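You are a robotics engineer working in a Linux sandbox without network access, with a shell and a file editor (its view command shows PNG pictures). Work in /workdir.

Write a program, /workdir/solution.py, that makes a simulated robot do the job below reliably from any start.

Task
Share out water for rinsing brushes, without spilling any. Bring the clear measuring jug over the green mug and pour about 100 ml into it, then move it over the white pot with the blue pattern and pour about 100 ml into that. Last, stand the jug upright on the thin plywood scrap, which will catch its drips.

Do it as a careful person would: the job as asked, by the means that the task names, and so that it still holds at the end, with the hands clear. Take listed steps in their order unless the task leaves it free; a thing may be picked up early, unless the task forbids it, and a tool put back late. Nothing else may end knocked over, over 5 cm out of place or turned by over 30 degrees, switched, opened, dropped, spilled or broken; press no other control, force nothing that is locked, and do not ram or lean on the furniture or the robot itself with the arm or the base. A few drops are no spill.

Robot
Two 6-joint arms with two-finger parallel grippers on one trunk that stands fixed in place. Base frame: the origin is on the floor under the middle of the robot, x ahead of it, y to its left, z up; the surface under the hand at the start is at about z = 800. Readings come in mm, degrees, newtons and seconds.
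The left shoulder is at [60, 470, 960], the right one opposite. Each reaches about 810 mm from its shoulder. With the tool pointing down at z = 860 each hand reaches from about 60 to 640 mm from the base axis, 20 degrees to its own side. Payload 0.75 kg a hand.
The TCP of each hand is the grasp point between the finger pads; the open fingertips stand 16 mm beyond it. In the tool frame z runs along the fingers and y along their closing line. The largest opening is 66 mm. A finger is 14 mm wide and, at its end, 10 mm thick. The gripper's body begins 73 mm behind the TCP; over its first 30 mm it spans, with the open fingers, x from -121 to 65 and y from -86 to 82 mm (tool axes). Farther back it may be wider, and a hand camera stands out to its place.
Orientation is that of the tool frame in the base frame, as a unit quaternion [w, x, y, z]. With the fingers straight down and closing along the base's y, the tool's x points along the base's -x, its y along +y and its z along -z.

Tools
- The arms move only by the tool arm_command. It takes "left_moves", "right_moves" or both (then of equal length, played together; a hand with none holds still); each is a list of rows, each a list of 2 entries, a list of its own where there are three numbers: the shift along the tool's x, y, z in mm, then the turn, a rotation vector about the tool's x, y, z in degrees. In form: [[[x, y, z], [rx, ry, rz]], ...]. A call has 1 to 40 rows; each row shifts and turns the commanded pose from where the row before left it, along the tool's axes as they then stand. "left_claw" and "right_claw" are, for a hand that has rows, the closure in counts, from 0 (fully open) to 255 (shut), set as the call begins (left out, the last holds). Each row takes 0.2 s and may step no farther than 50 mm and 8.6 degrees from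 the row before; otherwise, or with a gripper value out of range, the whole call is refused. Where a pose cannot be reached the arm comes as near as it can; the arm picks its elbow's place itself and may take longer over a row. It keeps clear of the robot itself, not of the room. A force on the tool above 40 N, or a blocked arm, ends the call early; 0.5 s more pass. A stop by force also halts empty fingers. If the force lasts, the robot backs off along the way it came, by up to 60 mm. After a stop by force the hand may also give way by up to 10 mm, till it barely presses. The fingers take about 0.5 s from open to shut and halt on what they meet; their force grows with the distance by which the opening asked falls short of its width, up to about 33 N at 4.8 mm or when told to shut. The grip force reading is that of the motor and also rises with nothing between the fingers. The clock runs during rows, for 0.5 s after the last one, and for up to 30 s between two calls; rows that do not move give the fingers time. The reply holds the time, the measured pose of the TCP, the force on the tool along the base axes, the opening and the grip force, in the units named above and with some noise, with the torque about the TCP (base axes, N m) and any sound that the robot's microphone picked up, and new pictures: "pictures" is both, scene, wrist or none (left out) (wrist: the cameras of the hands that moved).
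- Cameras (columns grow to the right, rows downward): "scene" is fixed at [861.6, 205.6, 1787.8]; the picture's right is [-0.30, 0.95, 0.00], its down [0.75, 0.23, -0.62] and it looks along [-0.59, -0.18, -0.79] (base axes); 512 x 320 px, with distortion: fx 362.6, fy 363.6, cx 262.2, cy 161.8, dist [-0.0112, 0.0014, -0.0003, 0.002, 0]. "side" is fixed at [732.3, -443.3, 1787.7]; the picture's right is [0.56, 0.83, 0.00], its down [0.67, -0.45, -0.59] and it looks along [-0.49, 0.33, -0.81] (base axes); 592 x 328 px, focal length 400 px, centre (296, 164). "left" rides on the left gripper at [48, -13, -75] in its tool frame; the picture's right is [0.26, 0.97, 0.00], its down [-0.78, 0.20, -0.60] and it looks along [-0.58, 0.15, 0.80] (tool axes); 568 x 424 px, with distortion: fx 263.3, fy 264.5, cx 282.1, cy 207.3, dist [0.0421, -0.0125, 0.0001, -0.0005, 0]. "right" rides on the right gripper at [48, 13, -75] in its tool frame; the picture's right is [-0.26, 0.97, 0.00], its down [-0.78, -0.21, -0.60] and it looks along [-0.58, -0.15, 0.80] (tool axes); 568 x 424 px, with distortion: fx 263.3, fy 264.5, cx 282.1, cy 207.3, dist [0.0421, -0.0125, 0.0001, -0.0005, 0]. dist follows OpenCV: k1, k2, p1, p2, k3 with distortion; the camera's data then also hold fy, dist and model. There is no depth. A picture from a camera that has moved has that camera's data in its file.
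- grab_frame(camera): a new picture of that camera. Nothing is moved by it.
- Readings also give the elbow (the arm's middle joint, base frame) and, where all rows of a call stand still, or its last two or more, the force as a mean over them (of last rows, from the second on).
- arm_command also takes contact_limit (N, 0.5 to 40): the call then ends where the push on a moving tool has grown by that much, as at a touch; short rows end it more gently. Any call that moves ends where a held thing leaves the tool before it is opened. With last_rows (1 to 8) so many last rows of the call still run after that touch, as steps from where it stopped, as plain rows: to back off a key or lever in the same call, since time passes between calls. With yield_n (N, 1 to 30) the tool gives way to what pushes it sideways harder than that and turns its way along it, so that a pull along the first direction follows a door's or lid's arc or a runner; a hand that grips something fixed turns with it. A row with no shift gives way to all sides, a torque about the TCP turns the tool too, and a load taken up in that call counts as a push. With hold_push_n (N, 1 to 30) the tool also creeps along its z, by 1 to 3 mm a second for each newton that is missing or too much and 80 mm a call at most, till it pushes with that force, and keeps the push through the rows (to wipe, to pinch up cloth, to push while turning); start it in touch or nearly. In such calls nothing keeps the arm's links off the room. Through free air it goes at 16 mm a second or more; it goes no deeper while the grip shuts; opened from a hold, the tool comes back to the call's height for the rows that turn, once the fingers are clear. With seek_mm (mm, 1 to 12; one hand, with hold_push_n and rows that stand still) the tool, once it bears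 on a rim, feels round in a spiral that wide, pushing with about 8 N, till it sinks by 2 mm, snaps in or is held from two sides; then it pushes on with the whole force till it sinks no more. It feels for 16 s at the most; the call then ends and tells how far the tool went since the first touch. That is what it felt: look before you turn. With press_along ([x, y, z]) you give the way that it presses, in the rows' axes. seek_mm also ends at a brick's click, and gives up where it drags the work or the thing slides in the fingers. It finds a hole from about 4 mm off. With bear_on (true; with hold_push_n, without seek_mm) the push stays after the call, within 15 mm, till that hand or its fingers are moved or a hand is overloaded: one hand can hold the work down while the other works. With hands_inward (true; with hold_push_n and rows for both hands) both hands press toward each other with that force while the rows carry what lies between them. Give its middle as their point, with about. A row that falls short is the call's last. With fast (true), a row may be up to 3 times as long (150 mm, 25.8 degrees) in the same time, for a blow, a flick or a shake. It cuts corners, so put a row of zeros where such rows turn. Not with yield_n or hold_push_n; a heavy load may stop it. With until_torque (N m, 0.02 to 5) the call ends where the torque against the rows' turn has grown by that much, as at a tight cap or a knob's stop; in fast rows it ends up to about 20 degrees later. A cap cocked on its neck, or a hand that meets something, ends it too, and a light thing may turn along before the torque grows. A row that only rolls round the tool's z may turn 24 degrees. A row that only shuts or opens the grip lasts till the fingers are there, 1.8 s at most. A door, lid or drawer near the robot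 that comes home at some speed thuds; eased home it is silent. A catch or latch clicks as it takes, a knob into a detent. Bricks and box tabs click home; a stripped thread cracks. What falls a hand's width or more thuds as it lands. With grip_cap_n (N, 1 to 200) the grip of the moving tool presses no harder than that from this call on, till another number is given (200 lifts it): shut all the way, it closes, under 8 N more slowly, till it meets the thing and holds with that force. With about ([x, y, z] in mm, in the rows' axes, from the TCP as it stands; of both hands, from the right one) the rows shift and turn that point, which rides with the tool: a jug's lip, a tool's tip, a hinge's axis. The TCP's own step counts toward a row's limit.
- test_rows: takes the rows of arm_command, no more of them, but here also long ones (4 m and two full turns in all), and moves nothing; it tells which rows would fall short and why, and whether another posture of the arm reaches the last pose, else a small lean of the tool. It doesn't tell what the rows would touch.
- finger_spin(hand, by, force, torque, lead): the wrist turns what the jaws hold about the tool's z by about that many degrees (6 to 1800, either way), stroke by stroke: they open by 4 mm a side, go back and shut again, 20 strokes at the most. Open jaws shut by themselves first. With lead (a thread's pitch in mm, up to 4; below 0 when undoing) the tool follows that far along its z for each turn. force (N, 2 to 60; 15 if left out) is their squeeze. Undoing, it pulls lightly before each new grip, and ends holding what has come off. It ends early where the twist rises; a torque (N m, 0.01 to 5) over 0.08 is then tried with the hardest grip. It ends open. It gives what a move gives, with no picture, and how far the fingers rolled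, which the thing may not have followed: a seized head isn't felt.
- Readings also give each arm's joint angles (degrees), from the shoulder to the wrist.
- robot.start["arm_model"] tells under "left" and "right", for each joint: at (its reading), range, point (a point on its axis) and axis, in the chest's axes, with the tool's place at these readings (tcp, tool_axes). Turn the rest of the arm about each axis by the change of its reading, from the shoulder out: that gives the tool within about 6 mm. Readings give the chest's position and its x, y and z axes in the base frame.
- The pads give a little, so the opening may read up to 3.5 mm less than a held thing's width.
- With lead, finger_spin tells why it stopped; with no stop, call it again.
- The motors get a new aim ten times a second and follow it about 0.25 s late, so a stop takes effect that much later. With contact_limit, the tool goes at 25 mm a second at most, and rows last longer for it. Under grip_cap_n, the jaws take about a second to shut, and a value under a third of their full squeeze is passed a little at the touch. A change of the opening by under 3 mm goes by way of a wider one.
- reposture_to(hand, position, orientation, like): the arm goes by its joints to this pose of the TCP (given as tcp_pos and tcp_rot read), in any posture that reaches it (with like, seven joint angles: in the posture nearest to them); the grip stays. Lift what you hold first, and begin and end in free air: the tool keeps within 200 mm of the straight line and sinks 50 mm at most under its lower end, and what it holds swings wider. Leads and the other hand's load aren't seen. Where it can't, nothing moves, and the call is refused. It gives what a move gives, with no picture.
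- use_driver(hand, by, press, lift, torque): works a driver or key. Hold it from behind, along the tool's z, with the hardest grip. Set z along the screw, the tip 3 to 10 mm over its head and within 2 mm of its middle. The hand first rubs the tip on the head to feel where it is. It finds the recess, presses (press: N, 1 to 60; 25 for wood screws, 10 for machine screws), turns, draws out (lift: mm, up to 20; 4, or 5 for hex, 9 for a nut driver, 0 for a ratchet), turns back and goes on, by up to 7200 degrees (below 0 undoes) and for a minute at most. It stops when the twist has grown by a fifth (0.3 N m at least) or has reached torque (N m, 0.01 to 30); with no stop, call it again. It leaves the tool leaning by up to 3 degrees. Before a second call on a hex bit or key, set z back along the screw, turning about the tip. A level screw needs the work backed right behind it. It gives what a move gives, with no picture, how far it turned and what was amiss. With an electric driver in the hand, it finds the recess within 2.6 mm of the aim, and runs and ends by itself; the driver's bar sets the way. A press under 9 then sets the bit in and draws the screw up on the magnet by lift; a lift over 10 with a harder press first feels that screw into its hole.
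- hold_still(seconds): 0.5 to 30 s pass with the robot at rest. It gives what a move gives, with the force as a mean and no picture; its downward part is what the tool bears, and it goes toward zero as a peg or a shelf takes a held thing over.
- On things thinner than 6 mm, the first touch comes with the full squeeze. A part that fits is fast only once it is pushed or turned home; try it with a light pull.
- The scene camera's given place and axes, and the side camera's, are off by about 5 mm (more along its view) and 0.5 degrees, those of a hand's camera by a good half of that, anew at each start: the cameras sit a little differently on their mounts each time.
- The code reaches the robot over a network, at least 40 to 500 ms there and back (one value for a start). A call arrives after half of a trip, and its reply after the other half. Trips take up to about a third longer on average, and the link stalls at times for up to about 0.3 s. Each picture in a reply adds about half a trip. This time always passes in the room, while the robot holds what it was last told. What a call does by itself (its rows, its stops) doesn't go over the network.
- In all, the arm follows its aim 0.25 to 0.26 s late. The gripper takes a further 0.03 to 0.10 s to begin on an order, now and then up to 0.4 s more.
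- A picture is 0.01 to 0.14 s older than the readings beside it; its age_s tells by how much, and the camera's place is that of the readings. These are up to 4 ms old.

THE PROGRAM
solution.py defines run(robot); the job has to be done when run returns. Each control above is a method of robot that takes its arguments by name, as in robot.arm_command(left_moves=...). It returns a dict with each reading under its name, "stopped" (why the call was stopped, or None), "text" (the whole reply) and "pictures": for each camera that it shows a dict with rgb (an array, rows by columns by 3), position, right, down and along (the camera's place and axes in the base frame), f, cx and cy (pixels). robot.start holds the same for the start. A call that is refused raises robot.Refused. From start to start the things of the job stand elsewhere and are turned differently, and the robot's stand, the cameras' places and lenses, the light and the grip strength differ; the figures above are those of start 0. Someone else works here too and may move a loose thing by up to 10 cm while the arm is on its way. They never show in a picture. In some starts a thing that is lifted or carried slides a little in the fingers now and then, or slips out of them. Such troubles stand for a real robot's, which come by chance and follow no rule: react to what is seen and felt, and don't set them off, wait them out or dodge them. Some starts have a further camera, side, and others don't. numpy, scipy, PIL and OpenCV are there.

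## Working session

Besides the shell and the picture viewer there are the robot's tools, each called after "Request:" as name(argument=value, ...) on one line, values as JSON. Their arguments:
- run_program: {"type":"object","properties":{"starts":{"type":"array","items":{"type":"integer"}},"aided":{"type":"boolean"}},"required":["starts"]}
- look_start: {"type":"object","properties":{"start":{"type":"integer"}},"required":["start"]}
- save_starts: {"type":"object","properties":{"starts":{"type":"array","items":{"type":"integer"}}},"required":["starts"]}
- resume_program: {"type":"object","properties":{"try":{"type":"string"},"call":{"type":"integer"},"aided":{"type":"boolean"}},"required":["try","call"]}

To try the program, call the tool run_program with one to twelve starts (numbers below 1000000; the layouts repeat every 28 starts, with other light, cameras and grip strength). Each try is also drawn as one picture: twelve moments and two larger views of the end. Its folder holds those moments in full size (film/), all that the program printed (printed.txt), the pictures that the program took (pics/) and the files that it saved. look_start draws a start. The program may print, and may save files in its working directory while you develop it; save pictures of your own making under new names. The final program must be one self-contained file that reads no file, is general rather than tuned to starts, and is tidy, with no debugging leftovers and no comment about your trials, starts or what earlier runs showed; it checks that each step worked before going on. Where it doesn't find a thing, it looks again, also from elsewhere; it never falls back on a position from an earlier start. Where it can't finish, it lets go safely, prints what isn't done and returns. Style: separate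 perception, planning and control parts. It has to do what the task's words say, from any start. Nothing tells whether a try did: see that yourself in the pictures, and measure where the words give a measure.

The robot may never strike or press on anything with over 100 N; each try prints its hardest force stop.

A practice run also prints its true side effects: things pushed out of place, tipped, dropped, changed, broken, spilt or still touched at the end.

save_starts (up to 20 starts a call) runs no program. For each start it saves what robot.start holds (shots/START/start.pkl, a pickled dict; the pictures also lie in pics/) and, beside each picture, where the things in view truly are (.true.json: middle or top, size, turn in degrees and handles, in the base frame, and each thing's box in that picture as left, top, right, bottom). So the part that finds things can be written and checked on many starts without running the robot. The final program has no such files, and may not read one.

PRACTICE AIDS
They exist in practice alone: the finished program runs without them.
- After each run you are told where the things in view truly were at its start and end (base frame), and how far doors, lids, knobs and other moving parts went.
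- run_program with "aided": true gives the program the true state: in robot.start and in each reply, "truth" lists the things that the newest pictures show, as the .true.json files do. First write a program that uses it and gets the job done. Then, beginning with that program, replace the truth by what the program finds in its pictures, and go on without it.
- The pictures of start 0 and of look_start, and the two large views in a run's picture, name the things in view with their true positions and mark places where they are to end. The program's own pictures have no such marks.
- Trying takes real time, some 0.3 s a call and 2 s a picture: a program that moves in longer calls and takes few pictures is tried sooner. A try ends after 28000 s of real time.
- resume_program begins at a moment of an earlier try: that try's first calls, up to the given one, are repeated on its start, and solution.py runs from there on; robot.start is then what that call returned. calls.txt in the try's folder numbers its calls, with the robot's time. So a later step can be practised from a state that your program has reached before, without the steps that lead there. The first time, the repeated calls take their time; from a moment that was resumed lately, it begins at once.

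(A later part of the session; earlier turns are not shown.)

```bash
cd /workdir; cat src/a_geometry.py src/b_robot.py src/c_things.py
```

```text
"""Share out water from the measuring jug, then stand the jug on the plywood.

Parts: geometry, robot model, models of the things, perception, planning,
control, and the job that ties them together. Units: mm, degrees, ml, seconds.
"""
import contextlib
import itertools
import math
from collections import Counter
from dataclasses import dataclass, replace

import cv2
import numpy as np
from scipy.spatial.transform import Rotation


# =============================================================================
# Geometry
# =============================================================================

def turn(axis, degrees):
    """4x4 turn(s) about axis 0, 1 or 2; `degrees` may be an array."""
    a = np.radians(np.asarray(degrees, float))
    i, j = (axis + 1) % 3, (axis + 2) % 3
    m = np.zeros(a.shape + (4, 4))
    m[..., axis, axis] = m[..., 3, 3] = 1
    m[..., i, i] = m[..., j, j] = np.cos(a)
    m[..., j, i] = np.sin(a)
    m[..., i, j] = -m[..., j, i]
    return m


def shift(x, y, z):
    """4x4 shift(s); the arguments may be arrays."""
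    p = np.stack(np.broadcast_arrays(x, y, z), -1).astype(float)
    m = np.zeros(p.shape[:-1] + (4, 4)) + np.eye(4)
    m[..., :3, 3] = p
    return m


def inverse(m):
    out = np.zeros(m.shape)
    out[..., :3, :3] = np.swapaxes(m[..., :3, :3], -1, -2)
    out[..., :3, 3] = -(out[..., :3, :3] @ m[..., :3, 3:])[..., 0]
    out[..., 3, 3] = 1
    return out


def apply(m, points):
    """Carry points (n x 3) by the pose(s) m."""
    return points @ np.swapaxes(m[..., :3, :3], -1, -2) + m[..., None, :3, 3]


def from_twist(twist):
    """Pose(s) from rotation vector (degrees) and shift."""
    twist = np.asarray(twist, float)
    m = shift(twist[..., 3], twist[..., 4], twist[..., 5])
    m[..., :3, :3] = Rotation.from_rotvec(np.radians(twist[..., :3])).as_matrix()
    return m


def to_twist(m):
    flat = m.reshape(-1, 4, 4)
    spin = np.degrees(Rotation.from_matrix(flat[:, :3, :3]).as_rotvec())
    return np.hstack([spin, flat[:, :3, 3]]).reshape(m.shape[:-2] + (6,))


def wrap(degrees):
    return (degrees + 180) % 360 - 180


def unit(v):
    return v / (np.linalg.norm(v, axis=-1, keepdims=True) + 1e-12)


def heading(m):
    """Compass direction of a pose's x axis."""
    return np.degrees(np.arctan2(m[..., 1, 0], m[..., 0, 0]))


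def lean(m):
    """Angle between a pose's z axis and the vertical."""
    return np.degrees(np.arccos(np.clip(m[..., 2, 2], -1, 1)))


# =============================================================================
# Robot model
# =============================================================================

HANDS = ("left", "right")
OTHER = {"left": "right", "right": "left"}
MIRROR = {"left": -1, "right": 1}
SHOULDER = {"left": np.array([60.0, 470, 960]), "right": np.array([60.0, -470, 960])}
UPPER_ARM, UPPER_ARM_BEND = math.hypot(300, 60), math.degrees(math.atan2(60, 300))
FOREARM, HAND_LENGTH = 300.0, 199.8
JOINT_RANGE = np.array([[-175, 175], [-104, 70], [2, 178], [-175, 175], [-105, 126], [-175, 175]])
FULL_OPENING = 66.2
SHOULDER_STRENGTH = 12.2    # N m against which the shoulder can still rise


def arm_frames(hand, q):
    """Frames of the six links for joint angles q (... x 6); the last is the tool."""
    q, s = np.asarray(q, float), MIRROR[hand]
    steps = (shift(*SHOULDER[hand]) @ turn(2, s * q[..., 0]),
             turn(1, q[..., 1]),
             shift(60, 0, 300) @ turn(1, q[..., 2] - 90),
             shift(200, 0, 0) @ turn(0, s * q[..., 3]),
             shift(FOREARM - 200, 0, 0) @ turn(1, q[..., 4]),
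             shift(HAND_LENGTH, 0, 0) @ turn(0, s * q[..., 5]) @ turn(1, 90))
    return list(itertools.accumulate(steps, np.matmul))


def tool_pose(hand, q):
    return arm_frames(hand, q)[-1]


def joints_for(hand, pose, wrist):
    """Joint angles for tool pose(s), the wrist bent down (+1) or up (-1); NaN if too far."""
    s = MIRROR[hand]
    w = pose[..., :3, 3] - HAND_LENGTH * pose[..., :3, 2] - SHOULDER[hand]
    swing = np.degrees(np.arctan2(w[..., 1], w[..., 0]))
    d = np.linalg.norm(w, axis=-1)
    with np.errstate(invalid="ignore"):
        bend = np.arccos((d * d - UPPER_ARM ** 2 - FOREARM ** 2) / (2 * UPPER_ARM * FOREARM))
        rise = np.arcsin(w[..., 2] / d) + np.arccos(
            (d * d + UPPER_ARM ** 2 - FOREARM ** 2) / (2 * UPPER_ARM * d))
    shoulder = 90 - np.degrees(rise) - UPPER_ARM_BEND
    elbow = np.degrees(bend) + UPPER_ARM_BEND
    m = turn(1, 90 - shoulder - elbow) @ turn(2, -swing) @ pose @ turn(1, -90)
    pitch = wrist * np.degrees(np.arccos(np.clip(m[..., 0, 0], -1, 1)))
    twist = np.degrees(np.arctan2(wrist * m[..., 1, 0], -wrist * m[..., 2, 0]))
    roll = np.degrees(np.arctan2(wrist * m[..., 0, 1], wrist * m[..., 0, 2]))
    return np.stack([s * swing, shoulder, elbow, s * twist, pitch, s * roll], -1)


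def joint_torques(hand, frames, point):
    """Torque on each joint (N m) from a weight of 1 N at a point."""
    axes = np.array([frame[:3, axis] for frame, axis in zip(frames, (2, 1, 1, 0, 1, 2))])
    levers = point - np.array([frame[:3, 3] for frame in frames])
    s = MIRROR[hand]
    return (np.cross(levers, [0, 0, -0.001]) * axes).sum(1) * [s, 1, 1, s, 1, s]


def shoulder_torque(hand, q, grip, weight):
    """Torque (N m) on the shoulder from the arm itself and a jug of this weight (N) held with `grip`."""
    swing, _, elbow, _, wrist, tool = arm_frames(hand, q)
    loads = ((9.6, elbow), (8.4, wrist), (3.9, tool), (weight, tool @ grip @ shift(0, 0, 40)))
    return sum(newtons * (inverse(swing) @ frame)[..., 0, 3] for newtons, frame in loads) / 1000


def joint_margin(q):
    """Degrees left to the nearest joint limit; very low where there is no posture."""
    room = np.minimum(q - JOINT_RANGE[:, 0], JOINT_RANGE[:, 1] - q).min(-1)
    return np.nan_to_num(room, nan=-999.0)


def hand_balls(opening):
    """Balls (x, y, z, radius) that fill the hand, in the tool frame; the first eight are fingers."""
    half = opening / 2
    fingers = [(0, side * (half + out), z, r) for side in (-1, 1)
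               for out, z, r in ((3, 10, 6), (5, -6, 11), (9, -28, 19), (13, -54, 26))]
    rail = [(x, y, -88, 16) for x in (-9, 9) for y in (-68, -45, -15, 15, 45, 68)]
    fittings = [(54, -10, -82, 15), (54, 10, -82, 15), (-50, 0, -130, 22),
                (-92, -10, -118, 31), (-92, 10, -118, 31), (0, 0, -125, 40), (0, 0, -165, 40)]
    return np.array(fingers + rail + fittings, float)


FOREARM_BALLS = np.array([(x, 0, 0, 42) for x in range(0, 301, 50)], float)
UPPER_ARM_BALLS = np.array([(0, 0, z, 48) for z in range(0, 301, 60)], float)


def arm_balls(frames, opening):
    """Balls (... x n x 4) that fill the hand, the forearm and the upper arm, in that order."""
    parts = []
    for link, balls in ((5, hand_balls(opening)), (2, FOREARM_BALLS), (1, UPPER_ARM_BALLS)):
        centres = apply(frames[link], balls[:, :3])
        parts.append(np.concatenate([centres, 0 * centres[..., :1] + balls[:, 3:]], -1))
    return np.concatenate(parts, -2)


# =============================================================================
# Models of the things (origin: middle of the foot; jug spout and mug handle on +x)
# =============================================================================

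TABLE_Z = 800.0
UP = np.array([0.0, 0, 1])
CLEAR, GREEN, PALE, TAN, RED = range(5)     # colour features in which an edge may show

JUG_HEIGHT, JUG_FOOT, JUG_TOP, JUG_SPOUT = 145.0, 49.8, 59.7, 11.6
JUG_FLOOR, JUG_WALL = 4.8, 1.8
HANDLE_X, HANDLE_TOP, HANDLE_END, HANDLE_BEND = -94.6, 132.5, 42.0, 16.6
HANDLE_WIDTH, HANDLE_THICKNESS = 22.0, 12.0
LIP = np.array([JUG_TOP + JUG_SPOUT, 0, JUG_HEIGHT])
THROAT_X, THROAT_Z = 56.5, 126.3        # where the wall gives way to the spout
SCALE = np.array([20.3, 36.4, 52.0, 67.1, 81.4, 95.3, 108.7, 121.9])    # heights of its marks, 125 ml apart
MUG_RADIUS, MUG_HEIGHT = 39.0, 95.0
POT_RADIUS, POT_HEIGHT = 82.3, 125.0
PLYWOOD_SIZE = (171.2, 114.8, 6.0)

# Upright cylinders (x, radius, height) that contain each thing.
SOLIDS = {"jug": [(0, 61, 146), (58, 14, 146), (-72, 13, 139), (-90, 13, 139)],
          "mug": [(0, 40, 95), (50, 12, 91), (66, 12, 82)],
          "pot": [(0, 84, 125)],
          "plywood": []}
MIDDLES = {"jug": np.array([-15.0, 0, 80]), "mug": np.array([0.0, 0, 70]),
           "pot": np.array([0.0, 0, 90]), "plywood": np.zeros(3)}


def circle(radius, z, angles):
    c, s = np.cos(angles), np.sin(angles)
    return np.stack([radius * c, radius * s, z + 0 * c], -1)


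def around(n):
    return (np.arange(n) + 0.5) * 2 * np.pi / n - np.pi


def jug_radius(z):
    return JUG_FOOT + (JUG_TOP - JUG_FOOT) * z / JUG_HEIGHT


def jug_rim(angles, spout=JUG_SPOUT):
    return circle(JUG_TOP + spout * np.exp(-(angles / 0.31) ** 2), JUG_HEIGHT, angles)


def edge(points, along, inward, feature):
    """Rows of: point, direction of the edge, direction to its bright side, feature."""
    return np.column_stack([points, along, inward, np.full(len(points), feature)])


def ring_edge(points, feature):
    along = unit(np.roll(points, -1, 0) - np.roll(points, 1, 0))
    return edge(points, along, along[:, [1, 0, 2]] * [-1, 1, 0], feature)


def body_edge(eye, foot_radius, top_radius, height, corner, feature, n):
    """Silhouette of a tapered, round body with a rounded foot, seen from `eye`."""
    taper = (top_radius - foot_radius) / height
    rows = []
    reach = (foot_radius + taper * eye[2]) / (math.hypot(eye[0], eye[1]) + 1e-9)
    z = np.linspace(corner, height, n + 2)[1:-1]
    for side in (-1, 1) if abs(reach) < 0.97 else ():
        a = np.full(n, math.atan2(eye[1], eye[0]) + side * math.acos(reach))
        out = circle(1, 0, a)
        rows.append(edge(circle(foot_radius + taper * z, z, a), out * taper + [0, 0, 1], -out, feature))
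    a = around(4 * n)
    out = circle(1, 0, a)
    core = circle(foot_radius + taper * corner - corner, corner, a)
    across, up = ((eye - core) * out).sum(1), eye[2] - corner
    slope = np.arctan2(up, across) - np.sign(eye[2]) * np.arccos(np.minimum(corner / np.hypot(across, up), 1))
    normal = out * np.cos(slope)[:, None] + np.sin(slope)[:, None] * [0, 0, 1]
    foot = edge(core + corner * normal, circle(1, 0, a + np.pi / 2), -normal, feature)
    return np.vstack(rows + [foot[(slope < -taper) & (slope > -np.pi / 2)]])


def handle_edge(eye, x, z, half_width, half_thickness, feature):
    """Silhouette of an oval bar that runs through the points (x, 0, z)."""
    spine = np.stack([x, 0 * x, z], -1)
    along = unit(np.gradient(spine, axis=0))
    flat = along[:, ::-1] * [-1, 0, 1]
    normal = unit(np.cross(along, eye - spine))
    a, b = half_width * normal[:, 1:2], half_thickness * (normal * flat).sum(1, keepdims=True)
    offset = (half_width * a * [0, 1, 0] + half_thickness * b * flat) / (np.hypot(a, b) + 1e-9)
    side_on = np.abs((along * unit(eye - spine)).sum(1)) < 0.97
    return np.vstack([edge(spine + s * offset, along, -s * normal, feature)[side_on] for s in (-1, 1)])


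def clear_of_body(eye, edges, radius, height):
    """The edges whose line of sight misses an upright cylinder on the origin."""
    points = edges[:, :3]
    ray = points[:, None] + np.linspace(-160, 160, 41)[:, None] * unit(eye - points)[:, None]
    inside = (np.hypot(ray[..., 0], ray[..., 1]) < radius) & (np.abs(ray[..., 2] - height / 2) < height / 2)
    return edges[~inside.any(1)]


def scale_edges(eye):
    """Borders of the red strokes and numbers on the jug's wall, where they are legible."""
    rows = []
    for angles, heights, half, across in (((71, 75), SCALE, 0.6, False), ((82,), SCALE[1::2], 0.6, False),
                                          ((91, 95, 99), SCALE[1:6:2], 2.9, False),
                                          ((91, 96, 101), SCALE[7:], 2.2, False), ((95,), SCALE[1:6:2], 6.0, True)):
        a, z = (grid.ravel() for grid in np.meshgrid(np.radians(angles), heights))
        points, round_about = circle(jug_radius(z), z, a), circle(1, 0, a + np.pi / 2)
        along, out = (0 * points + UP, round_about) if across else (round_about, 0 * points + UP)
        distance, ray = np.linalg.norm(eye - points, axis=1), unit(eye - points)
        facing = (circle(1, 0, a) * ray).sum(1)
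        blurred = np.hypot(half, distance / 250 / np.linalg.norm(np.cross(ray, out), axis=1))[:, None]
        legible = (distance < 560 * np.abs(facing) ** 0.7) & ((facing > 0) | (z > 60))
        rows += [edge(points + side * blurred * out, along, -side * out, RED)[legible] for side in (-1, 1)]
    return np.vstack(rows)


def jug_edges(eye, plain):
    """Edges to be seen from `eye`; `plain` leaves out what depends on the thing's turn."""
    a = around(60)
    rim = ring_edge(jug_rim(a, 0 if plain else JUG_SPOUT), CLEAR)
    rim[:, 6:9] -= UP
    far = (circle(1, (JUG_FOOT - JUG_TOP) / JUG_HEIGHT, a) * (eye - rim[:, :3])).sum(1) < 0
    rim = rim[far == (eye[2] > JUG_HEIGHT)]
    body = body_edge(eye, JUG_FOOT, JUG_TOP, JUG_HEIGHT, 3.7, CLEAR, 14)
    if plain:
        return np.vstack([rim, body])
    under_spout = (np.abs(body[:, 1]) < 0.75 * body[:, 0]) & (body[:, 2] > 80)
    bend = np.linspace(0, np.pi / 2, 5)[1:-1]
    x0, z0 = HANDLE_X + HANDLE_BEND, HANDLE_TOP - HANDLE_BEND
    x = np.r_[np.linspace(-63, x0, 5), x0 - HANDLE_BEND * np.sin(bend), np.full(11, HANDLE_X)]
    z = np.r_[np.full(5, HANDLE_TOP), z0 + HANDLE_BEND * np.cos(bend), np.linspace(z0, HANDLE_END + 6, 11)]
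    handle = handle_edge(eye, x, z, HANDLE_WIDTH / 2, HANDLE_THICKNESS / 2, CLEAR)
    return np.vstack([rim, body[~under_spout], handle, scale_edges(eye)])


def mug_edges(eye, plain):
    rows = [ring_edge(circle(MUG_RADIUS, MUG_HEIGHT - 0.4, around(40)), PALE),
            body_edge(eye, MUG_RADIUS, MUG_RADIUS, MUG_HEIGHT, 7.7, GREEN, 9)]
    if not plain:
        a = np.linspace(-1.25, 1.25, 11)
        handle = handle_edge(eye, 40.1 + 31 * np.cos(a), 55 + 31 * np.sin(a), 7.2, 4.6, GREEN)
        rows.append(clear_of_body(eye, handle, MUG_RADIUS + 2, MUG_HEIGHT))
    return np.vstack(rows)


def pot_edges(eye, plain):
    return np.vstack([ring_edge(circle(POT_RADIUS, POT_HEIGHT - 2, around(60)), CLEAR),
                      body_edge(eye, 73.6, POT_RADIUS, POT_HEIGHT - 5, 27, CLEAR, 9)])


def plywood_edges(eye, plain):
    length, width, thickness = PLYWOOD_SIZE
    rows = []
    for quarter, (reach, half) in enumerate([(length / 2, width / 2), (width / 2, length / 2)] * 2):
        frame = turn(2, 90 * quarter)
        y = np.linspace(6 - half, half - 6, round(half / 4))
        z = thickness if eye @ frame[:3, 0] < reach else 0.7 * thickness
        points = apply(frame, np.stack([reach + 0 * y, y, z + 0 * y], -1))
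        rows.append(edge(points, 0 * points + frame[:3, 1], 0 * points - frame[:3, 0], TAN))
    return np.vstack(rows)


EDGES = {"mug": mug_edges, "plywood": plywood_edges, "pot": pot_edges, "jug": jug_edges}


# --- the water in the jug ----------------------------------------------------------

def water_edges(level, up):
    """Outline of the surface; `level` is its height on the jug's axis."""
    a, inset = around(72), JUG_WALL + 1.2
    slant = np.cos(a) * up[0] / up[2] + np.sin(a) * up[1] / up[2]
    z = level - (jug_radius(level) - inset) * slant
    return ring_edge(circle(jug_radius(z) - inset, z, a), CLEAR)


LEVELS = np.arange(JUG_FLOOR, JUG_HEIGHT, 1.0)
LEVEL_VOLUMES = np.r_[0, np.cumsum(np.pi * (jug_radius(LEVELS[1:] - 0.5) - JUG_WALL) ** 2)] / 1000


def volume_at_level(level):
    return float(np.interp(level, LEVELS, LEVEL_VOLUMES))


def level_of_volume(volume):
    return float(np.interp(volume, LEVEL_VOLUMES, LEVELS))


def capacity(tilt):
    """Water that stays in the jug when it is tipped toward its spout."""
    z = LEVELS + 0.5
    radius = jug_radius(z) - JUG_WALL
    shore = np.clip((THROAT_X - (THROAT_Z - z) / math.tan(math.radians(tilt))) / radius, -1, 1)
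    return float((radius ** 2 * (np.arccos(shore) - shore * np.sqrt(1 - shore ** 2))).sum() / 1000)


def tilt_for_volume(volume):
    """Tilt at which just this much water stays in the jug."""
    tilts = np.arange(85.0, 20, -1)
    return float(np.interp(volume, [capacity(tilt) for tilt in tilts], tilts))
```

```bash
cd /workdir; cat src/d_picture.py src/e_belief.py
```

```text
# =============================================================================
# Perception
# =============================================================================

FEATURE_MIX = np.array([[-0.55, 0, 1], [-0.5, 1, -0.5], [0, 0, 1], [1, 0, 0], [0.5, -1, 0.5]], np.float32)
FEATURE_STEP = np.array([4.0, 6.0, 16.0, 24.0, 2.8])     # a plain edge in each feature
FINGER_OUTLINE = np.array([[x, y, z] for z, half, inner, outer in ((18, 8, -1, 5), (-55, 33, 4, 40))
                           for x in (-half, half) for y in (inner, outer)], float)


class Picture:
    """One camera picture with its lens model and colour features."""

    def __init__(self, name, data):
        self.name = name
        self.rgb = data["rgb"]
        u, _, v = np.linalg.svd(np.array([data["right"], data["down"], data["along"]]).T)
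        self.stated_pose = shift(*data["position"])
        self.stated_pose[:3, :3] = u @ v
        self.focal = np.array([data["f"], data.get("fy", data["f"])], float)
        self.centre = np.array([data["cx"], data["cy"]], float)
        self.distortion = np.array(data.get("dist", np.zeros(5)), float)
        smooth = cv2.GaussianBlur(self.rgb.astype(np.float32), (0, 0), 0.7)
        self.features = np.ascontiguousarray(smooth @ FEATURE_MIX.T / FEATURE_STEP, np.float32)
        self.blue = smooth[..., 2]
        self.open = np.zeros(self.rgb.shape[:2], np.uint8)
        self.open[3:-3, 3:-3] = 1
        soft = cv2.GaussianBlur(self.features, (0, 0), 1.0)
        slope = np.stack([cv2.Sobel(soft, cv2.CV_32F, *d) / 3 for d in ((1, 0), (0, 1))], -1)
        self.slope = slope / (np.linalg.norm(slope, axis=-1, keepdims=True) + 0.5)

    def project(self, points):
        """Pixels of points given in the camera's frame; NaN behind or far beside it."""
        depth = np.where(points[..., 2] > 5, points[..., 2], np.nan)
        x, y = points[..., 0] / depth, points[..., 1] / depth
        r = np.minimum(x * x + y * y, 2.5)
        k1, k2, p1, p2, k3 = self.distortion
        bent = np.stack([x * k + 2 * p1 * x * y + p2 * (r + 2 * x * x),
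                         y * k + p1 * (r + 2 * y * y) + 2 * p2 * x * y], -1)
        return bent * self.focal + self.centre

    def hide(self, points):
        """Mask out the convex body with these corners (camera frame)."""
        pixels = self.project(points)
        pixels = np.clip(pixels[np.isfinite(pixels).all(1)], -4000, 4000)
        if len(pixels) > 2:
            cv2.fillConvexPoly(self.open, cv2.convexHull(pixels.astype(np.int32)), 0)

    def shows(self, pixels):
        height, width = self.open.shape
        p = np.nan_to_num(pixels, nan=-1.0)
        return self.open[np.clip(p[..., 1], 0, height - 1).astype(int),
                         np.clip(p[..., 0], 0, width - 1).astype(int)] > 0

    def sample(self, image, pixels):
        p = np.nan_to_num(pixels, nan=-9.0).astype(np.float32)
        return cv2.remap(image, p[..., 0], p[..., 1], cv2.INTER_LINEAR, borderMode=cv2.BORDER_REPLICATE)

    def trace(self, edges, pose):
        """Pixels and inward normals of model edges whose owner has `pose` in the camera's frame."""
        points = edges[:, :3]
        pixels = self.project(apply(pose, points))
        along = unit(self.project(apply(pose, points + 0.2 * edges[:, 3:6])) - pixels)
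        inward = self.project(apply(pose, points + 0.2 * edges[:, 6:9])) - pixels
        normal = np.stack([-along[:, 1], along[:, 0]], -1)
        return pixels, normal * np.sign((normal * inward).sum(1, keepdims=True))

    def agreement(self, view, moves):
        """How well (0..1) each edge point matches the picture after each move (n x 2, pixels)."""
        height, width = self.open.shape
        x, y = (np.rint(view.pixels[:, k:k + 1] + moves[:, k]).astype(np.int32) for k in (0, 1))
        index = np.clip(y, 0, height - 1) * width + np.clip(x, 0, width - 1)
        slope = self.slope.reshape(-1, 2)[index * len(FEATURE_MIX) + view.edges[:, 9:].astype(np.int32)]
        match = slope[..., 0] * view.normal[:, :1] + slope[..., 1] * view.normal[:, 1:]
        return np.maximum(match, 0) ** 3 * self.open.ravel()[index]

    def darkness(self, pixels):
        """0..1: how dark it is at each pixel. The clear jug shows only against the dark."""
        height, width = self.open.shape
        p = np.clip(np.nan_to_num(pixels), 0, [width - 1, height - 1]).round().astype(int)
        return np.clip((150 - self.blue[p[:, 1], p[:, 0]]) / 75, 0.1, 1)

    def steps(self, pixels, normal, feature, reach):
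        """Offsets along each normal, and how much the feature rises there."""
        offsets = np.arange(-reach - 1, reach + 1.01, 0.5)
        line = pixels[:, None] + offsets[:, None] * normal[:, None]
        beside = 1.5 * normal[:, None, ::-1] * [1, -1]
        level = sum(self.sample(self.features, line + k * beside) for k in (-1, 0, 1)) / 3
        level = level[np.arange(len(pixels)), :, feature.astype(int)]
        return offsets[2:-2], level[:, 4:] - level[:, :-4]

    def nearest_edges(self, pixels, normal, feature, spread):
        """For each model point the offset to the likeliest edge, and that edge's weight."""
        offsets, rise = self.steps(pixels, normal, feature, max(3, round(3 * spread)))
        peak = np.zeros(rise.shape, bool)
        peak[:, 1:-1] = (rise[:, 1:-1] > rise[:, :-2]) & (rise[:, 1:-1] >= rise[:, 2:])
        score = peak * np.tanh(np.maximum(rise - 0.25, 0)) * np.exp(-0.5 * (offsets / spread / 1.5) ** 2)
        rows, best = np.arange(len(pixels)), np.clip(score.argmax(1), 1, len(offsets) - 2)
        a, b, c = (rise[rows, best + k] for k in (-1, 0, 1))
        fine = np.clip(0.5 * (a - c) / (a - 2 * b + c - 1e-9), -1, 1)
        return offsets[best] + 0.5 * fine, score[rows, best]

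    def edge_motion(self, edges, pose, normal):
        """How far each edge point moves along its normal per unit twist of its owner."""
        points = edges[:, :3]
        seen = apply(pose, points)
        pull = normal * self.focal / seen[:, 2:]
        pull = np.column_stack([pull, -(pull * seen[:, :2]).sum(1) / seen[:, 2]]) @ pose[:3, :3]
        return np.hstack([np.radians(np.cross(points, pull)), pull])


@dataclass
class View:
    """The edges of one thing as a camera should see them."""
    pose: np.ndarray        # of the thing in the camera's frame
    edges: np.ndarray
    pixels: np.ndarray
    normal: np.ndarray
    contrast: np.ndarray    # 0..1, how plainly each edge should show


@dataclass
class Fit:
    """A thing's pose in one picture."""
    twist: np.ndarray       # from the expected pose
    information: np.ndarray
    matched: float          # edge points that lie on an edge of the picture
    expected: float         # edge points that should

    @property
    def share(self):
        return self.matched / max(self.expected, 1.0)


def spread_of(degrees, millimetres):
    return np.array([degrees] * 3 + [millimetres] * 3, float)


class Belief:
    """Kalman estimate of the things' poses and of the errors of arms and cameras."""

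    PRIORS = {**{hand + " joints": np.array([1.0, 0.4, 0.4, 3.5, 1.8, 2.4]) for hand in HANDS},
              **{hand + " base": spread_of(0.3, 5) for hand in HANDS},
              **{hand: spread_of(0.25, 2.7) for hand in HANDS},
              "scene": spread_of(0.4, 6), "side": spread_of(0.4, 6), "shake": spread_of(0.1, 0.7),
              **{name: np.ones(6) for name in EDGES}}
    MODEL_NOISE = np.diag(spread_of(0.25, 0.5) ** 2)
    SCATTER = np.random.default_rng(0).normal(size=(30, 6)) * (np.arange(30) > 0)[:, None]

    def __init__(self):
        self.slot = {name: slice(6 * i, 6 * i + 6) for i, name in enumerate(self.PRIORS)}
        self.x = np.zeros(6 * len(self.slot))
        self.cov = np.diag(np.concatenate(list(self.PRIORS.values())) ** 2)
        self.anchor = {}        # pose of each known thing; of the held jug, in the tool frame
        self.unturned = set()   # round things whose turn is not known yet
        self.holder = None
        self.volume = None      # of the water in the jug
        self.joints, self.opening = {}, {}
        self.overview = None    # a fixed camera's picture of the table, and that camera's pose

    # --- poses ---------------------------------------------------------------

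    def mounting(self, hand, x=None):
        x = self.x if x is None else x
        return shift(*SHOULDER[hand]) @ from_twist(x[..., self.slot[hand + " base"]]) @ shift(*-SHOULDER[hand])

    def frames(self, hand, q, x=None):
        """True link frames of an arm whose joints read q."""
        x = self.x if x is None else x
        base = self.mounting(hand, x)
        return [base @ f for f in arm_frames(hand, q + x[..., self.slot[hand + " joints"]])]

    def tool(self, hand, q=None, x=None):
        return self.frames(hand, self.joints[hand] if q is None else q, x)[-1]

    def solve(self, hand, pose, wrist):
        """Joint readings at which the tool truly has `pose`."""
        return joints_for(hand, inverse(self.mounting(hand)) @ pose, wrist) - self.x[self.slot[hand + " joints"]]

    def balls(self, hand, q=None, opening=None):
        return arm_balls(self.frames(hand, self.joints[hand] if q is None else q),
                         self.opening[hand] if opening is None else opening)

    def camera(self, picture, x=None, q=None):
        x = self.x if x is None else x
        pose = picture.stated_pose
        if picture.name in HANDS:
            pose = self.tool(picture.name, picture.joints if q is None else q, x) @ picture.mount
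        return pose @ from_twist(x[..., self.slot[picture.name]] + x[..., self.slot["shake"]])

    def pose(self, name, x=None):
        x = self.x if x is None else x
        pose = self.anchor[name] @ from_twist(x[..., self.slot[name]])
        return self.tool(self.holder, None, x) @ pose if name == "jug" and self.holder else pose

    def grip(self):
        """Pose of the held jug in the tool frame."""
        return self.anchor["jug"] @ from_twist(self.x[self.slot["jug"]])

    def weight(self, poured=0.0):
        """Weight (N) of the jug, after so much more has been poured from it."""
        return 1.4 + max(self.volume - poured, 0) / 102

    def slope(self, function):
        """A pose-valued function of the state, and its twist per unit of each state."""
        poses = function(self.x + np.vstack([0 * self.x, 0.01 * np.eye(len(self.x))]))
        return poses[0], to_twist(inverse(poses[0]) @ poses[1:]).T / 0.01

    def doubt(self, function):
        """Standard deviation (mm) of the position that a pose-valued function of the state gives."""
        slope = self.slope(function)[1][3:]
        return math.sqrt(np.trace(slope @ self.cov @ slope.T))

    def tilt_doubt(self):
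        """Standard deviation (degrees) of the jug's tilt toward its spout."""
        slope = self.slope(lambda x: self.pose("jug", x))[1][1]
        return math.sqrt(slope @ self.cov @ slope)

    def relation(self, picture, name, q=None):
        return self.slope(lambda x: inverse(self.camera(picture, x, q)) @ self.pose(name, x))

    # --- changes -------------------------------------------------------------

    def forget(self, name, cov):
        s = self.slot[name]
        self.x[s] = self.cov[s] = self.cov[:, s] = 0
        self.cov[s, s] = cov

    def stand(self, name, x, y, yaw, place_sd, yaw_sd, z=TABLE_Z):
        """Believe that a thing stands upright at about this place."""
        self.anchor[name] = shift(x, y, z) @ turn(2, yaw)
        self.forget(name, np.diag(np.square([0.1, 0.1, yaw_sd, place_sd, place_sd, 0.3])))

    def spin(self, name, degrees, yaw_sd):
        """Believe that a thing is turned about its axis by that much more."""
        s = self.slot[name]
        change = np.eye(len(self.x))
        change[s, s] = np.kron(np.eye(2), turn(2, -degrees)[:3, :3])
        self.anchor[name] = self.anchor[name] @ turn(2, degrees)
        self.x, self.cov = change @ self.x, change @ self.cov @ change.T
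        self.cov[s.start + 2, s.start + 2] += yaw_sd ** 2

    def take(self, hand, grip):
        """Believe that a hand carries the jug, at about this pose in its tool frame."""
        self.holder, self.anchor["jug"] = hand, grip
        self.forget("jug", np.zeros((6, 6)))
        self.loosen(2)

    def loosen(self, amount):
        """Allow for the held jug having slid and turned in the fingers."""
        grip, s = self.grip(), self.slot["jug"]
        slides = from_twist(np.diag(spread_of(0.01 * amount, 0.016 * amount)))
        twists = 100 * to_twist(inverse(grip) @ slides @ grip)
        self.cov[s, s] += twists.T @ twists

    def release(self, z, place_sd):
        """Believe that the jug stands at height z below where it was held."""
        pose = self.pose("jug")
        self.holder = None
        self.stand("jug", *pose[:2, 3], heading(pose), place_sd, place_sd, z)

    def drop(self):
        """Believe nothing about where the jug is."""
        self.holder = None
        del self.anchor["jug"]

    def snapshot(self):
        return self.x.copy(), self.cov.copy(), dict(self.anchor), set(self.unturned)

    def restore(self, saved):
        self.x, self.cov, self.anchor, self.unturned = (part.copy() for part in saved)

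    def correct(self, slope, twist, information):
        """Take in a measured twist, given with its (possibly singular) information."""
        pull = self.cov @ slope.T
        prior = slope @ pull + self.MODEL_NOISE
        self.x += pull @ np.linalg.solve(prior, twist)
        self.cov -= pull @ np.linalg.solve(information @ prior + np.eye(6), information) @ pull.T
        self.cov = (self.cov + self.cov.T) / 2

    # --- what a camera should see ----------------------------------------------

    def blockers(self, picture, name):
        """Balls that may hide the named thing from this camera."""
        balls = [self.balls(hand) for hand in HANDS if hand != picture.name]
        for other, radius, z in (("mug", 45, 50), ("pot", 82, 68)):
            if other != name and other in self.anchor:
                balls.append([[*(self.pose(other)[:3, 3] + [0, 0, z]), radius]])
        return np.vstack(balls)

    def darkness(self, eye, points):
        """0..1: how dark the table is behind each point."""
        picture, camera = self.overview
        ray = points - eye
        spots = points + ray * ((TABLE_Z - points[:, 2:]) / np.minimum(ray[:, 2:], -1))
        pixels = picture.project(apply(inverse(camera), spots))
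        known = picture.shows(pixels) & (np.abs(spots[:, :2] - [300, 0]) < [400, 700]).all(1)
        return np.where(known, picture.darkness(pixels), 0.3)

    def view(self, picture, name, pose, world, blockers, edges=None, foreseen=False):
        """The visible edges of a thing at `pose` in the camera's frame and `world` in the room.

        A `foreseen` view is from a place where the camera has not been yet.
        """
        eye = inverse(pose)[:3, 3]
        if edges is None:
            edges = EDGES[name](eye, name in self.unturned)
        pixels, normal = picture.trace(edges, pose)
        eye, points = apply(world, eye[None]), apply(world, edges[:, :3])
        ray, to_ball = unit(points - eye), blockers[:, :3] - eye
        along = ray @ to_ball.T
        in_line = ((to_ball ** 2).sum(1) - along ** 2 < blockers[:, 3] ** 2) & (along > 0)
        hidden = (in_line & (along < np.linalg.norm(points - eye, axis=1)[:, None] + 8)).any(1)
        keep = picture.shows(pixels) & np.isfinite(normal).all(1) & ~hidden
        if foreseen:
            behind = np.minimum(self.darkness(eye, points), np.where(in_line.any(1), 0.3, 1))
        else:
            behind = picture.darkness(pixels - 3 * normal)
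        contrast = np.where(edges[:, 9] == CLEAR, behind, 1)
        return View(pose, edges[keep], pixels[keep], normal[keep], contrast[keep])

    # --- measuring ---------------------------------------------------------------

    def fit(self, picture, name):
        """Find a thing near where it is believed to be. Returns the Fit and its slope."""
        pose, slope = self.relation(picture, name)
        prior = slope @ self.cov @ slope.T + self.MODEL_NOISE
        world, blockers = self.pose(name), self.blockers(picture, name)

        def view_at(twist):
            move = from_twist(twist)
            return self.view(picture, name, pose @ move, world @ move, blockers)

        fits = [self._refine(picture, view_at, twist, prior)
                for twist in self._guesses(picture, view_at, prior)]
        stiffness = np.linalg.inv(prior)
        return max(fits, key=lambda f: f.matched - 0.5 * f.twist @ stiffness @ f.twist), slope

    def _guesses(self, picture, view_at, prior):
        """The best few twists from scattering the pose and sliding it over the picture."""
        view = view_at(np.zeros(6))
        if len(view.edges) < 12:
            return [np.zeros(6)]
        motion = picture.edge_motion(view.edges, view.pose, view.normal)
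        if np.einsum("ij,jk,ik->i", motion, prior, motion).max() < 1.5 ** 2:
            return [np.zeros(6)]
        middle = np.tile(view.edges[:, :3].mean(0), (2, 1))
        slide = picture.edge_motion(middle, view.pose, np.eye(2))
        slide_cov = slide @ prior @ slide.T
        gain = prior @ slide.T @ np.linalg.inv(slide_cov)
        reach = min(60, math.ceil(3.5 * math.sqrt(slide_cov.diagonal().max())))
        steps = np.arange(-reach, reach + 1, 1 + reach // 12)
        moves = np.stack(np.meshgrid(steps, steps), -1).reshape(-1, 2)
        unlikely = 0.25 * np.einsum("ij,jk,ik->i", moves, np.linalg.inv(slide_cov), moves)
        found = []
        for twist in self.SCATTER @ np.linalg.cholesky(prior).T:
            twist = twist - gain @ slide @ twist
            view = view_at(twist)
            score = picture.agreement(view, moves).sum(0) - unlikely
            found.append((score.max(), twist + gain @ moves[score.argmax()]))
        return [twist for _, twist in sorted(found, key=lambda f: -f[0])[:4]]

    @staticmethod
    def _refine(picture, view_at, twist, prior):
        stiffness = np.linalg.inv(prior)
        for spread in (2.5, 2.5, 2, 1.5, 1.5, 1, 1, 1):
            view = view_at(twist)
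            if len(view.edges) < 12:
                return Fit(twist, np.zeros((6, 6)), 0, 0)
            offset, found = picture.nearest_edges(view.pixels, view.normal, view.edges[:, 9], spread)
            motion = picture.edge_motion(view.edges, view.pose, view.normal)
            noise = 0.65 * spread
            weight = found * view.contrast / (noise ** 2 + offset ** 2)
            information = motion.T @ (weight[:, None] * motion)
            twist = twist + np.linalg.solve(information + stiffness,
                                            motion.T @ (weight * offset) - stiffness @ twist)
        on_edge = (np.abs(offset) < 0.9) & (found > 0.3)
        return Fit(twist, information, float(on_edge @ view.contrast), float(view.contrast.sum()))

    def search(self, picture, name, tiles, yaws, half=30, step=4):
        """Scores, places and yaws of the best stand in each square tile of the table."""
        camera, blockers = inverse(self.camera(picture)), self.blockers(picture, name)
        steps = np.arange(-half, half + 1, step)
        cells = np.stack([*np.meshgrid(steps, steps), np.full((len(steps),) * 2, 40)], -1).reshape(-1, 3)
        found = []
        for (x, y), yaw in itertools.product(tiles, yaws):
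            world = shift(x, y, TABLE_Z) @ turn(2, yaw)
            edges = EDGES[name](inverse(camera @ world)[:3, 3], True)
            view = self.view(picture, name, camera @ world, world, blockers, edges)
            if len(view.edges) < 20:
                continue
            spots = picture.project(apply(camera, np.vstack([[0, 0, 40], cells]) + world[:3, 3]))
            score = picture.agreement(view, np.nan_to_num(spots[1:] - spots[0], nan=999)).sum(0)
            found.append((score.max(), *(cells[score.argmax(), :2] + [x, y]), yaw))
        return sorted(found, reverse=True)
```

```bash
cd /workdir; cat src/f_eyes.py src/h_control.py
```

```text
class Eyes:
    """Turns pictures into updates of the belief."""

    ENOUGH = 18             # edge points that must be in view to judge a thing
    GOOD, SOUND, FAIR = 0.75, 0.62, 0.5     # shares of them that match, down to what is still usable

    def __init__(self, belief):
        self.belief = belief
        self.samples = {}       # the latest picture of each camera

    def picture(self, name, data, tool=None):
        """A Picture; for a hand's camera, `tool` is the read pose of that hand."""
        picture = Picture(name, data)
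        if name in HANDS:
            picture.joints = self.belief.joints[name]
            picture.mount = inverse(tool_pose(name, picture.joints)) @ picture.stated_pose
            for side in (-1, 1):
                finger = (FINGER_OUTLINE + [0, self.belief.opening[name] / 2, 0]) * [1, side, 1]
                picture.hide(apply(inverse(picture.stated_pose) @ tool, finger))
        self.samples[name] = picture
        return picture

    def candidates(self, name, pictures, tiles):
        """Likely stands (x, y, yaw) of a thing anywhere on these tiles, best first."""
        b = self.belief
        taken = [(b.pose(other)[:2, 3], SOLIDS[other][0][1]) for other in ("mug", "pot")
                 if other != name and other in b.anchor]
        yaws = range(0, 180, 10) if name == "plywood" else [0]
        found = []
        for picture in pictures:
            hits = b.search(picture, name, tiles, yaws)
            hits = [h for h in hits if all(math.dist(h[1:3], xy) > r + 35 for xy, r in taken)]
            found.append(np.array(hits[:150]).reshape(-1, 4))
        stands = []
        for hit in np.vstack(found):
            near = [f[np.linalg.norm(f[:, 1:3] - hit[1:3], axis=1) < 25, 0] for f in found]
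            stands.append((sum(n.max(initial=0) for n in near) + 0.01 * hit[0], *hit[1:]))
        distinct = []
        for stand in sorted(stands, reverse=True):
            if all(math.dist(stand[1:3], other[:2]) > 50 for other in distinct):
                distinct.append(stand[1:])
        return distinct[:4]

    def adopt(self, name, stand, place_sd):
        """Believe in a stand that `candidates` gave."""
        self.belief.stand(name, *stand, place_sd, 5)
        if name in ("jug", "mug"):
            self.belief.unturned.add(name)

    def observe(self, picture, focus=(), names=EDGES):
        """Update the belief from a picture. Returns the Fit of each of the named things that was seen.

        Standing things in `focus` are also looked for nearby, in case they have been moved.
        """
        b = self.belief
        b.forget("shake", np.diag(b.PRIORS["shake"] ** 2))
        seen = {}
        for name in [n for n in names if n in b.anchor]:
            fit, slope = b.fit(picture, name)
            if fit.expected < self.ENOUGH:
                continue
            if name in focus and fit.share < self.GOOD and not (name == "jug" and b.holder):
                fit, slope = self._find_moved(picture, name, fit) or (fit, slope)
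            if fit.share >= self.FAIR and name in b.unturned:
                fit, slope = self._find_turn(picture, name, fit) or (fit, slope)
            if fit.share >= (self.FAIR if name in focus else self.SOUND):
                b.correct(slope, fit.twist, fit.information)
                seen[name] = fit
        b.x[b.slot["shake"]] = 0
        return seen

    def observe_held(self, pictures, focus=()):
        """Update the belief from pictures of the held jug. Returns the names of the things seen.

        A long slide in the fingers is believed only if the pictures together match it clearly better.
        """
        b = self.belief
        seen = {name for picture in pictures for name in self.observe(picture, focus, ("mug", "plywood", "pot"))}
        saved, trials = b.snapshot(), []
        for slack, first in [(1, 0)] + [(4, first) for first in range(len(pictures))]:
            b.restore(saved)
            b.loosen(slack)
            found = {name for picture in pictures[first:] + pictures[:first]
                     for name in self.observe(picture, ["jug"], ["jug"])}
            fits = [b.fit(picture, "jug")[0] for picture in pictures]
            trials.append((sum(fit.matched for fit in fits) / (1 if slack == 1 else 1.1), found, b.snapshot()))
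            if any(fit.share > self.GOOD and fit.matched > 70 for fit in fits):
                break
        _, found, state = max(trials, key=lambda trial: trial[0])
        b.restore(state)
        return seen | found

    def _find_moved(self, picture, name, old):
        """Adopt a stand nearby if the thing matches it clearly better than the believed one."""
        b = self.belief
        here, saved = b.pose(name)[:2, 3], b.snapshot()
        tiles = [here + d for d in itertools.product(range(-120, 121, 60), repeat=2)]
        for stand in self.candidates(name, [picture], tiles)[:2]:
            self.adopt(name, stand, 10)
            fit, slope = b.fit(picture, name)
            if fit.share > max(0.6, old.share + 0.2) and fit.matched > max(30, 1.25 * old.matched):
                return fit, slope
            b.restore(saved)
        return None

    def _find_turn(self, picture, name, plain):
        """Find which way the handle points, where the picture leaves no doubt."""
        b = self.belief
        pose = b.relation(picture, name)[0] @ from_twist(plain.twist)
        world, blockers = b.pose(name) @ from_twist(plain.twist), b.blockers(picture, name)
        if name == "jug" and np.linalg.norm(pose[:3, 3]) / picture.focal[0] > 1.6:
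            return None
        b.unturned.discard(name)
        yaws = np.arange(0, 360, 3)
        moves = np.array([[0, 0], [1, 0], [-1, 0], [0, 1], [0, -1]])
        scores = []
        for yaw in yaws:
            view = b.view(picture, name, pose @ turn(2, yaw), world @ turn(2, yaw), blockers)
            marks, rim = view.edges[:, 9] == RED, view.edges[:, 2] == JUG_HEIGHT
            handle = np.hypot(*view.edges[:, :2].T) > SOLIDS[name][0][1]
            weight = view.contrast * np.select([marks, rim, handle], [0.3, 2, 1])
            scores.append((weight @ (picture.agreement(view, moves) - 0.2)).max())
        scores = np.array(scores)
        best = yaws[scores.argmax()]
        if scores.max() < 3.5 + scores[np.abs(wrap(yaws - best)) > 25].max():
            b.unturned.add(name)
            return None
        b.spin(name, best, 3)
        return b.fit(picture, name)

    def water_volume(self, picture):
        """The water in the upright jug, from the near and far edge of its surface; None if unclear."""
        b = self.belief
        fit = b.fit(picture, "jug")[0]
        if fit.share < self.FAIR + 0.05 or fit.expected < 3 * self.ENOUGH:
            return None
        move, blockers = from_twist(fit.twist), b.blockers(picture, "jug")
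        pose, world = b.relation(picture, "jug")[0] @ move, b.pose("jug") @ move
        toward = unit(inverse(pose)[:2, 3])
        levels, scores = np.arange(JUG_FLOOR + 4, 100, 0.25), []
        for level in levels:
            view = b.view(picture, "jug", pose, world, blockers, water_edges(level, world[2, :3]))
            if len(view.edges) < 25:
                scores.append(0)
                continue
            rises = [gain * picture.steps(view.pixels, view.normal, np.full(len(view.edges), feature), 0)[1][:, 0]
                     for feature, gain in ((CLEAR, 0.8), (PALE, 2.5), (RED, 0.7))]
            plain = np.max([np.abs(np.convolve(np.tanh(rise), np.ones(5) / 5, "same")) for rise in rises], 0)
            nearness = unit(view.edges[:, :2]) @ toward
            near, far = (plain[arc].sum() / max(arc.sum(), 8) for arc in (nearness > 0.45, nearness < -0.45))
            scores.append(math.sqrt(near * far))
        scores = np.array(scores)
        best = levels[scores.argmax()]
        if scores.max() < max(0.45, 1.2 * scores[np.abs(levels - best) > 4].max()):
            return None
        return volume_at_level(best)


# =============================================================================
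# Control
# =============================================================================

class Trouble(Exception):
    """A step did not work; another way may."""


class Lost(Exception):
    """The job cannot be finished."""


def read_pose(reply, hand):
    w, x, y, z = reply[hand + "_tcp_rot"]
    pose = shift(*reply[hand + "_tcp_pos"])
    pose[:3, :3] = Rotation.from_quat([x, y, z, w]).as_matrix()
    return pose


class Arms:
    """Drives the arms along joint paths, making up for the joints' friction and sag."""

    LAG = np.array([0.2, 0.95, 0.35, 0.2, 0.3, 0.25])       # degrees by which a moving joint trails
    COMPLIANCE = np.array([0, 0.35, 0.15, 0.9, 0.3, 3.9])   # degrees per N m
    OWN_WEIGHT = np.array([0, 9, 6, 3, 0, 0])               # N at the hand that each joint feels
    BRISK, CAREFUL = (42, 7.5), (22, 4.0)                   # mm and degrees per row
    SLOW, GENTLE = (8, 1.8), (3, 0.7)
    ROWS = 40

    def __init__(self, robot, belief):
        self.robot, self.belief = robot, belief
        self.read, self.order, self.aim = {}, {}, {}
        self.load = dict.fromkeys(HANDS, 0.0)
        self.trim = {hand: np.zeros(6) for hand in HANDS}
        self.trail = {hand: np.zeros(6) for hand in HANDS}
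        self.note(robot.start)
        for hand in HANDS:
            self.synchronise(hand)

    def note(self, reply):
        for hand in HANDS:
            self.read[hand] = read_pose(reply, hand)
            self.belief.joints[hand] = np.delete(np.array(reply[hand + "_joint angles"], float), 2)
            self.belief.opening[hand] = reply[hand + "_grip_width"]
        return reply

    def command_for(self, hand, q):
        """Joint angles to ask for so that the arm, with its load, comes to rest at q."""
        frames = arm_frames(hand, q)
        torque = self.OWN_WEIGHT * joint_torques(hand, frames, apply(frames[-1], -120 * UP[None])[0])
        if self.belief.holder == hand:
            middle = apply(frames[-1] @ self.belief.grip(), 40 * UP[None])[0]
            torque += self.load[hand] * joint_torques(hand, frames, middle)
        return q - self.COMPLIANCE * torque + self.trim[hand] + self.LAG * self.trail[hand]

    def swing(self, hand, q):
        """Go by the joints to a posture nearby. The robot's commanded pose is known afterwards."""
        self.trail[hand] = np.zeros(6)
        like = self.command_for(hand, q)
        pose = tool_pose(hand, like)
        x, y, z, w = Rotation.from_matrix(pose[:3, :3]).as_quat().tolist()
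        self.note(self.robot.reposture_to(hand=hand, position=pose[:3, 3].tolist(), orientation=[w, x, y, z],
                                          like=np.insert(like, 2, 0).tolist()))
        self.order[hand], self.aim[hand] = pose, q

    def synchronise(self, hand):
        """Take up from where the arm is: rows only say how to change the commanded pose."""
        self.trim[hand] = np.zeros(6)
        try:
            self.swing(hand, self.belief.joints[hand])
        except self.robot.Refused:
            self.order[hand], self.aim[hand] = self.read[hand], self.belief.joints[hand]

    def send(self, hand, postures, rest=2, load=None, **options):
        """One call: a row for each posture, then `rest` rows that stand still.

        Over the rows the weight that the hand is expected to bear changes to `load`.
        """
        poses = [self.order[hand]]
        loads = np.linspace(self.load[hand], self.load[hand] if load is None else load, len(postures) + 1)
        for q, self.load[hand] in zip(postures, loads[1:]):
            self.trail[hand] = np.clip(self.trail[hand] + (q - self.aim[hand]) / 0.25, -1, 1)
            self.aim[hand] = q
            poses.append(tool_pose(hand, self.command_for(hand, q)))
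        poses = np.array(poses + poses[-1:] * rest)
        rows = [[t[3:].tolist(), t[:3].tolist()] for t in to_twist(inverse(poses[:-1]) @ poses[1:])]
        try:
            reply = self.note(self.robot.arm_command(**{hand + "_moves": rows}, **options))
        except self.robot.Refused as refusal:
            reply = {"stopped": str(refusal)}
        self.order[hand] = poses[-1]
        if reply["stopped"] or np.abs(self.belief.joints[hand] - self.aim[hand]).max() > 20:
            self.synchronise(hand)
            raise Trouble(f"the {hand} arm was stopped: {reply['stopped'] or 'it fell short'}")
        return reply

    def follow(self, hand, path, speed, free=True):
        """Go along a path of postures, easing in and out. In `free` air, learn from the miss."""
        path = np.vstack([self.aim[hand], path[min(1, len(path) - 1):]])
        poses = tool_pose(hand, path)
        steps = to_twist(inverse(poses[:-1]) @ poses[1:])
        rows = np.max([np.linalg.norm(steps[:, 3:], axis=1) / speed[0],
                       np.linalg.norm(steps[:, :3], axis=1) / speed[1],
                       np.abs(np.diff(path, axis=0)).max(1) / (1.6 * speed[1])], 0)
        along = np.r_[0, np.cumsum(rows + 1e-6)]
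        calls = math.ceil(along[-1] / (self.ROWS - 9))
        count = math.ceil(along[-1] / calls) + 4
        pace = np.minimum(np.minimum(np.arange(count) + 1, count - np.arange(count)), 4)
        for call in range(calls):
            marks = (call + pace.cumsum() / pace.sum()) * along[-1] / calls
            postures = np.stack([np.interp(marks, along, joint) for joint in path.T], -1)
            self.send(hand, postures)
            if free and abs(postures[-1, 4]) > 15:
                moved = np.abs(postures[-1] - postures[-min(count, 7)]) > 1
                miss = np.clip(self.aim[hand] - self.belief.joints[hand], -1.5, 1.5)
                self.trim[hand] = np.clip(self.trim[hand] + 0.6 * moved * miss, -2.5, 2.5)

    def travel(self, hand, path):
        """Move the empty hand. Near the straight wrist, poses do not fix the joints: swing there."""
        straight = np.convolve(np.abs(path[:, 4]) < 8, np.ones(3))[1:-1] > 0
        cuts = [0, *(np.flatnonzero(np.diff(straight)) + 1), len(path)]
        for first, end in zip(cuts, cuts[1:]):
            if straight[first]:
                for q in path[first:end][::-6][::-1]:
                    self.swing(hand, q)
            else:
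                self.follow(hand, path[max(first - 1, 0):end], self.BRISK)

    def miss(self, hand):
        """How far the tool is from where it should be; a degree counts as 1.5 mm."""
        twist = to_twist(inverse(tool_pose(hand, self.aim[hand])) @ self.read[hand])
        return np.linalg.norm(twist * spread_of(1.5, 1))

    def settle(self, hand, tolerance=3.0, tries=3):
        """Nudge the arm until it reads the posture aimed at."""
        for _ in range(tries):
            if self.miss(hand) < tolerance:
                return
            error = np.clip(self.aim[hand] - self.belief.joints[hand], -2, 2)
            error[np.abs(error) < 0.15] = 0
            self.trim[hand] = self.trim[hand] + 0.7 * error
            self.trail[hand] = np.clip(self.trail[hand] + 1.2 * np.sign(error), -1, 1)
            self.send(hand, [self.aim[hand]])

    def bear(self, hand, weight):
        """Take up or hand over a weight (N) on the spot."""
        self.send(hand, [self.aim[hand]] * 4, load=weight)

    def fingers(self, hand, opening):
        """Set the fingers' opening (0 shuts them hard) and return the width that results."""
        self.send(hand, [], rest=5, **{hand + "_claw": round(255 * (1 - opening / FULL_OPENING))})
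        return self.belief.opening[hand]

    def wait(self, seconds):
        self.note(self.robot.hold_still(seconds=seconds))

    def photograph(self, camera):
        """A new picture; that of a hand's camera comes with fresh readings."""
        if camera in HANDS:
            return self.send(camera, [], rest=1, pictures="wrist")["pictures"][camera]
        return self.robot.grab_frame(camera=camera)["pictures"][camera]
```

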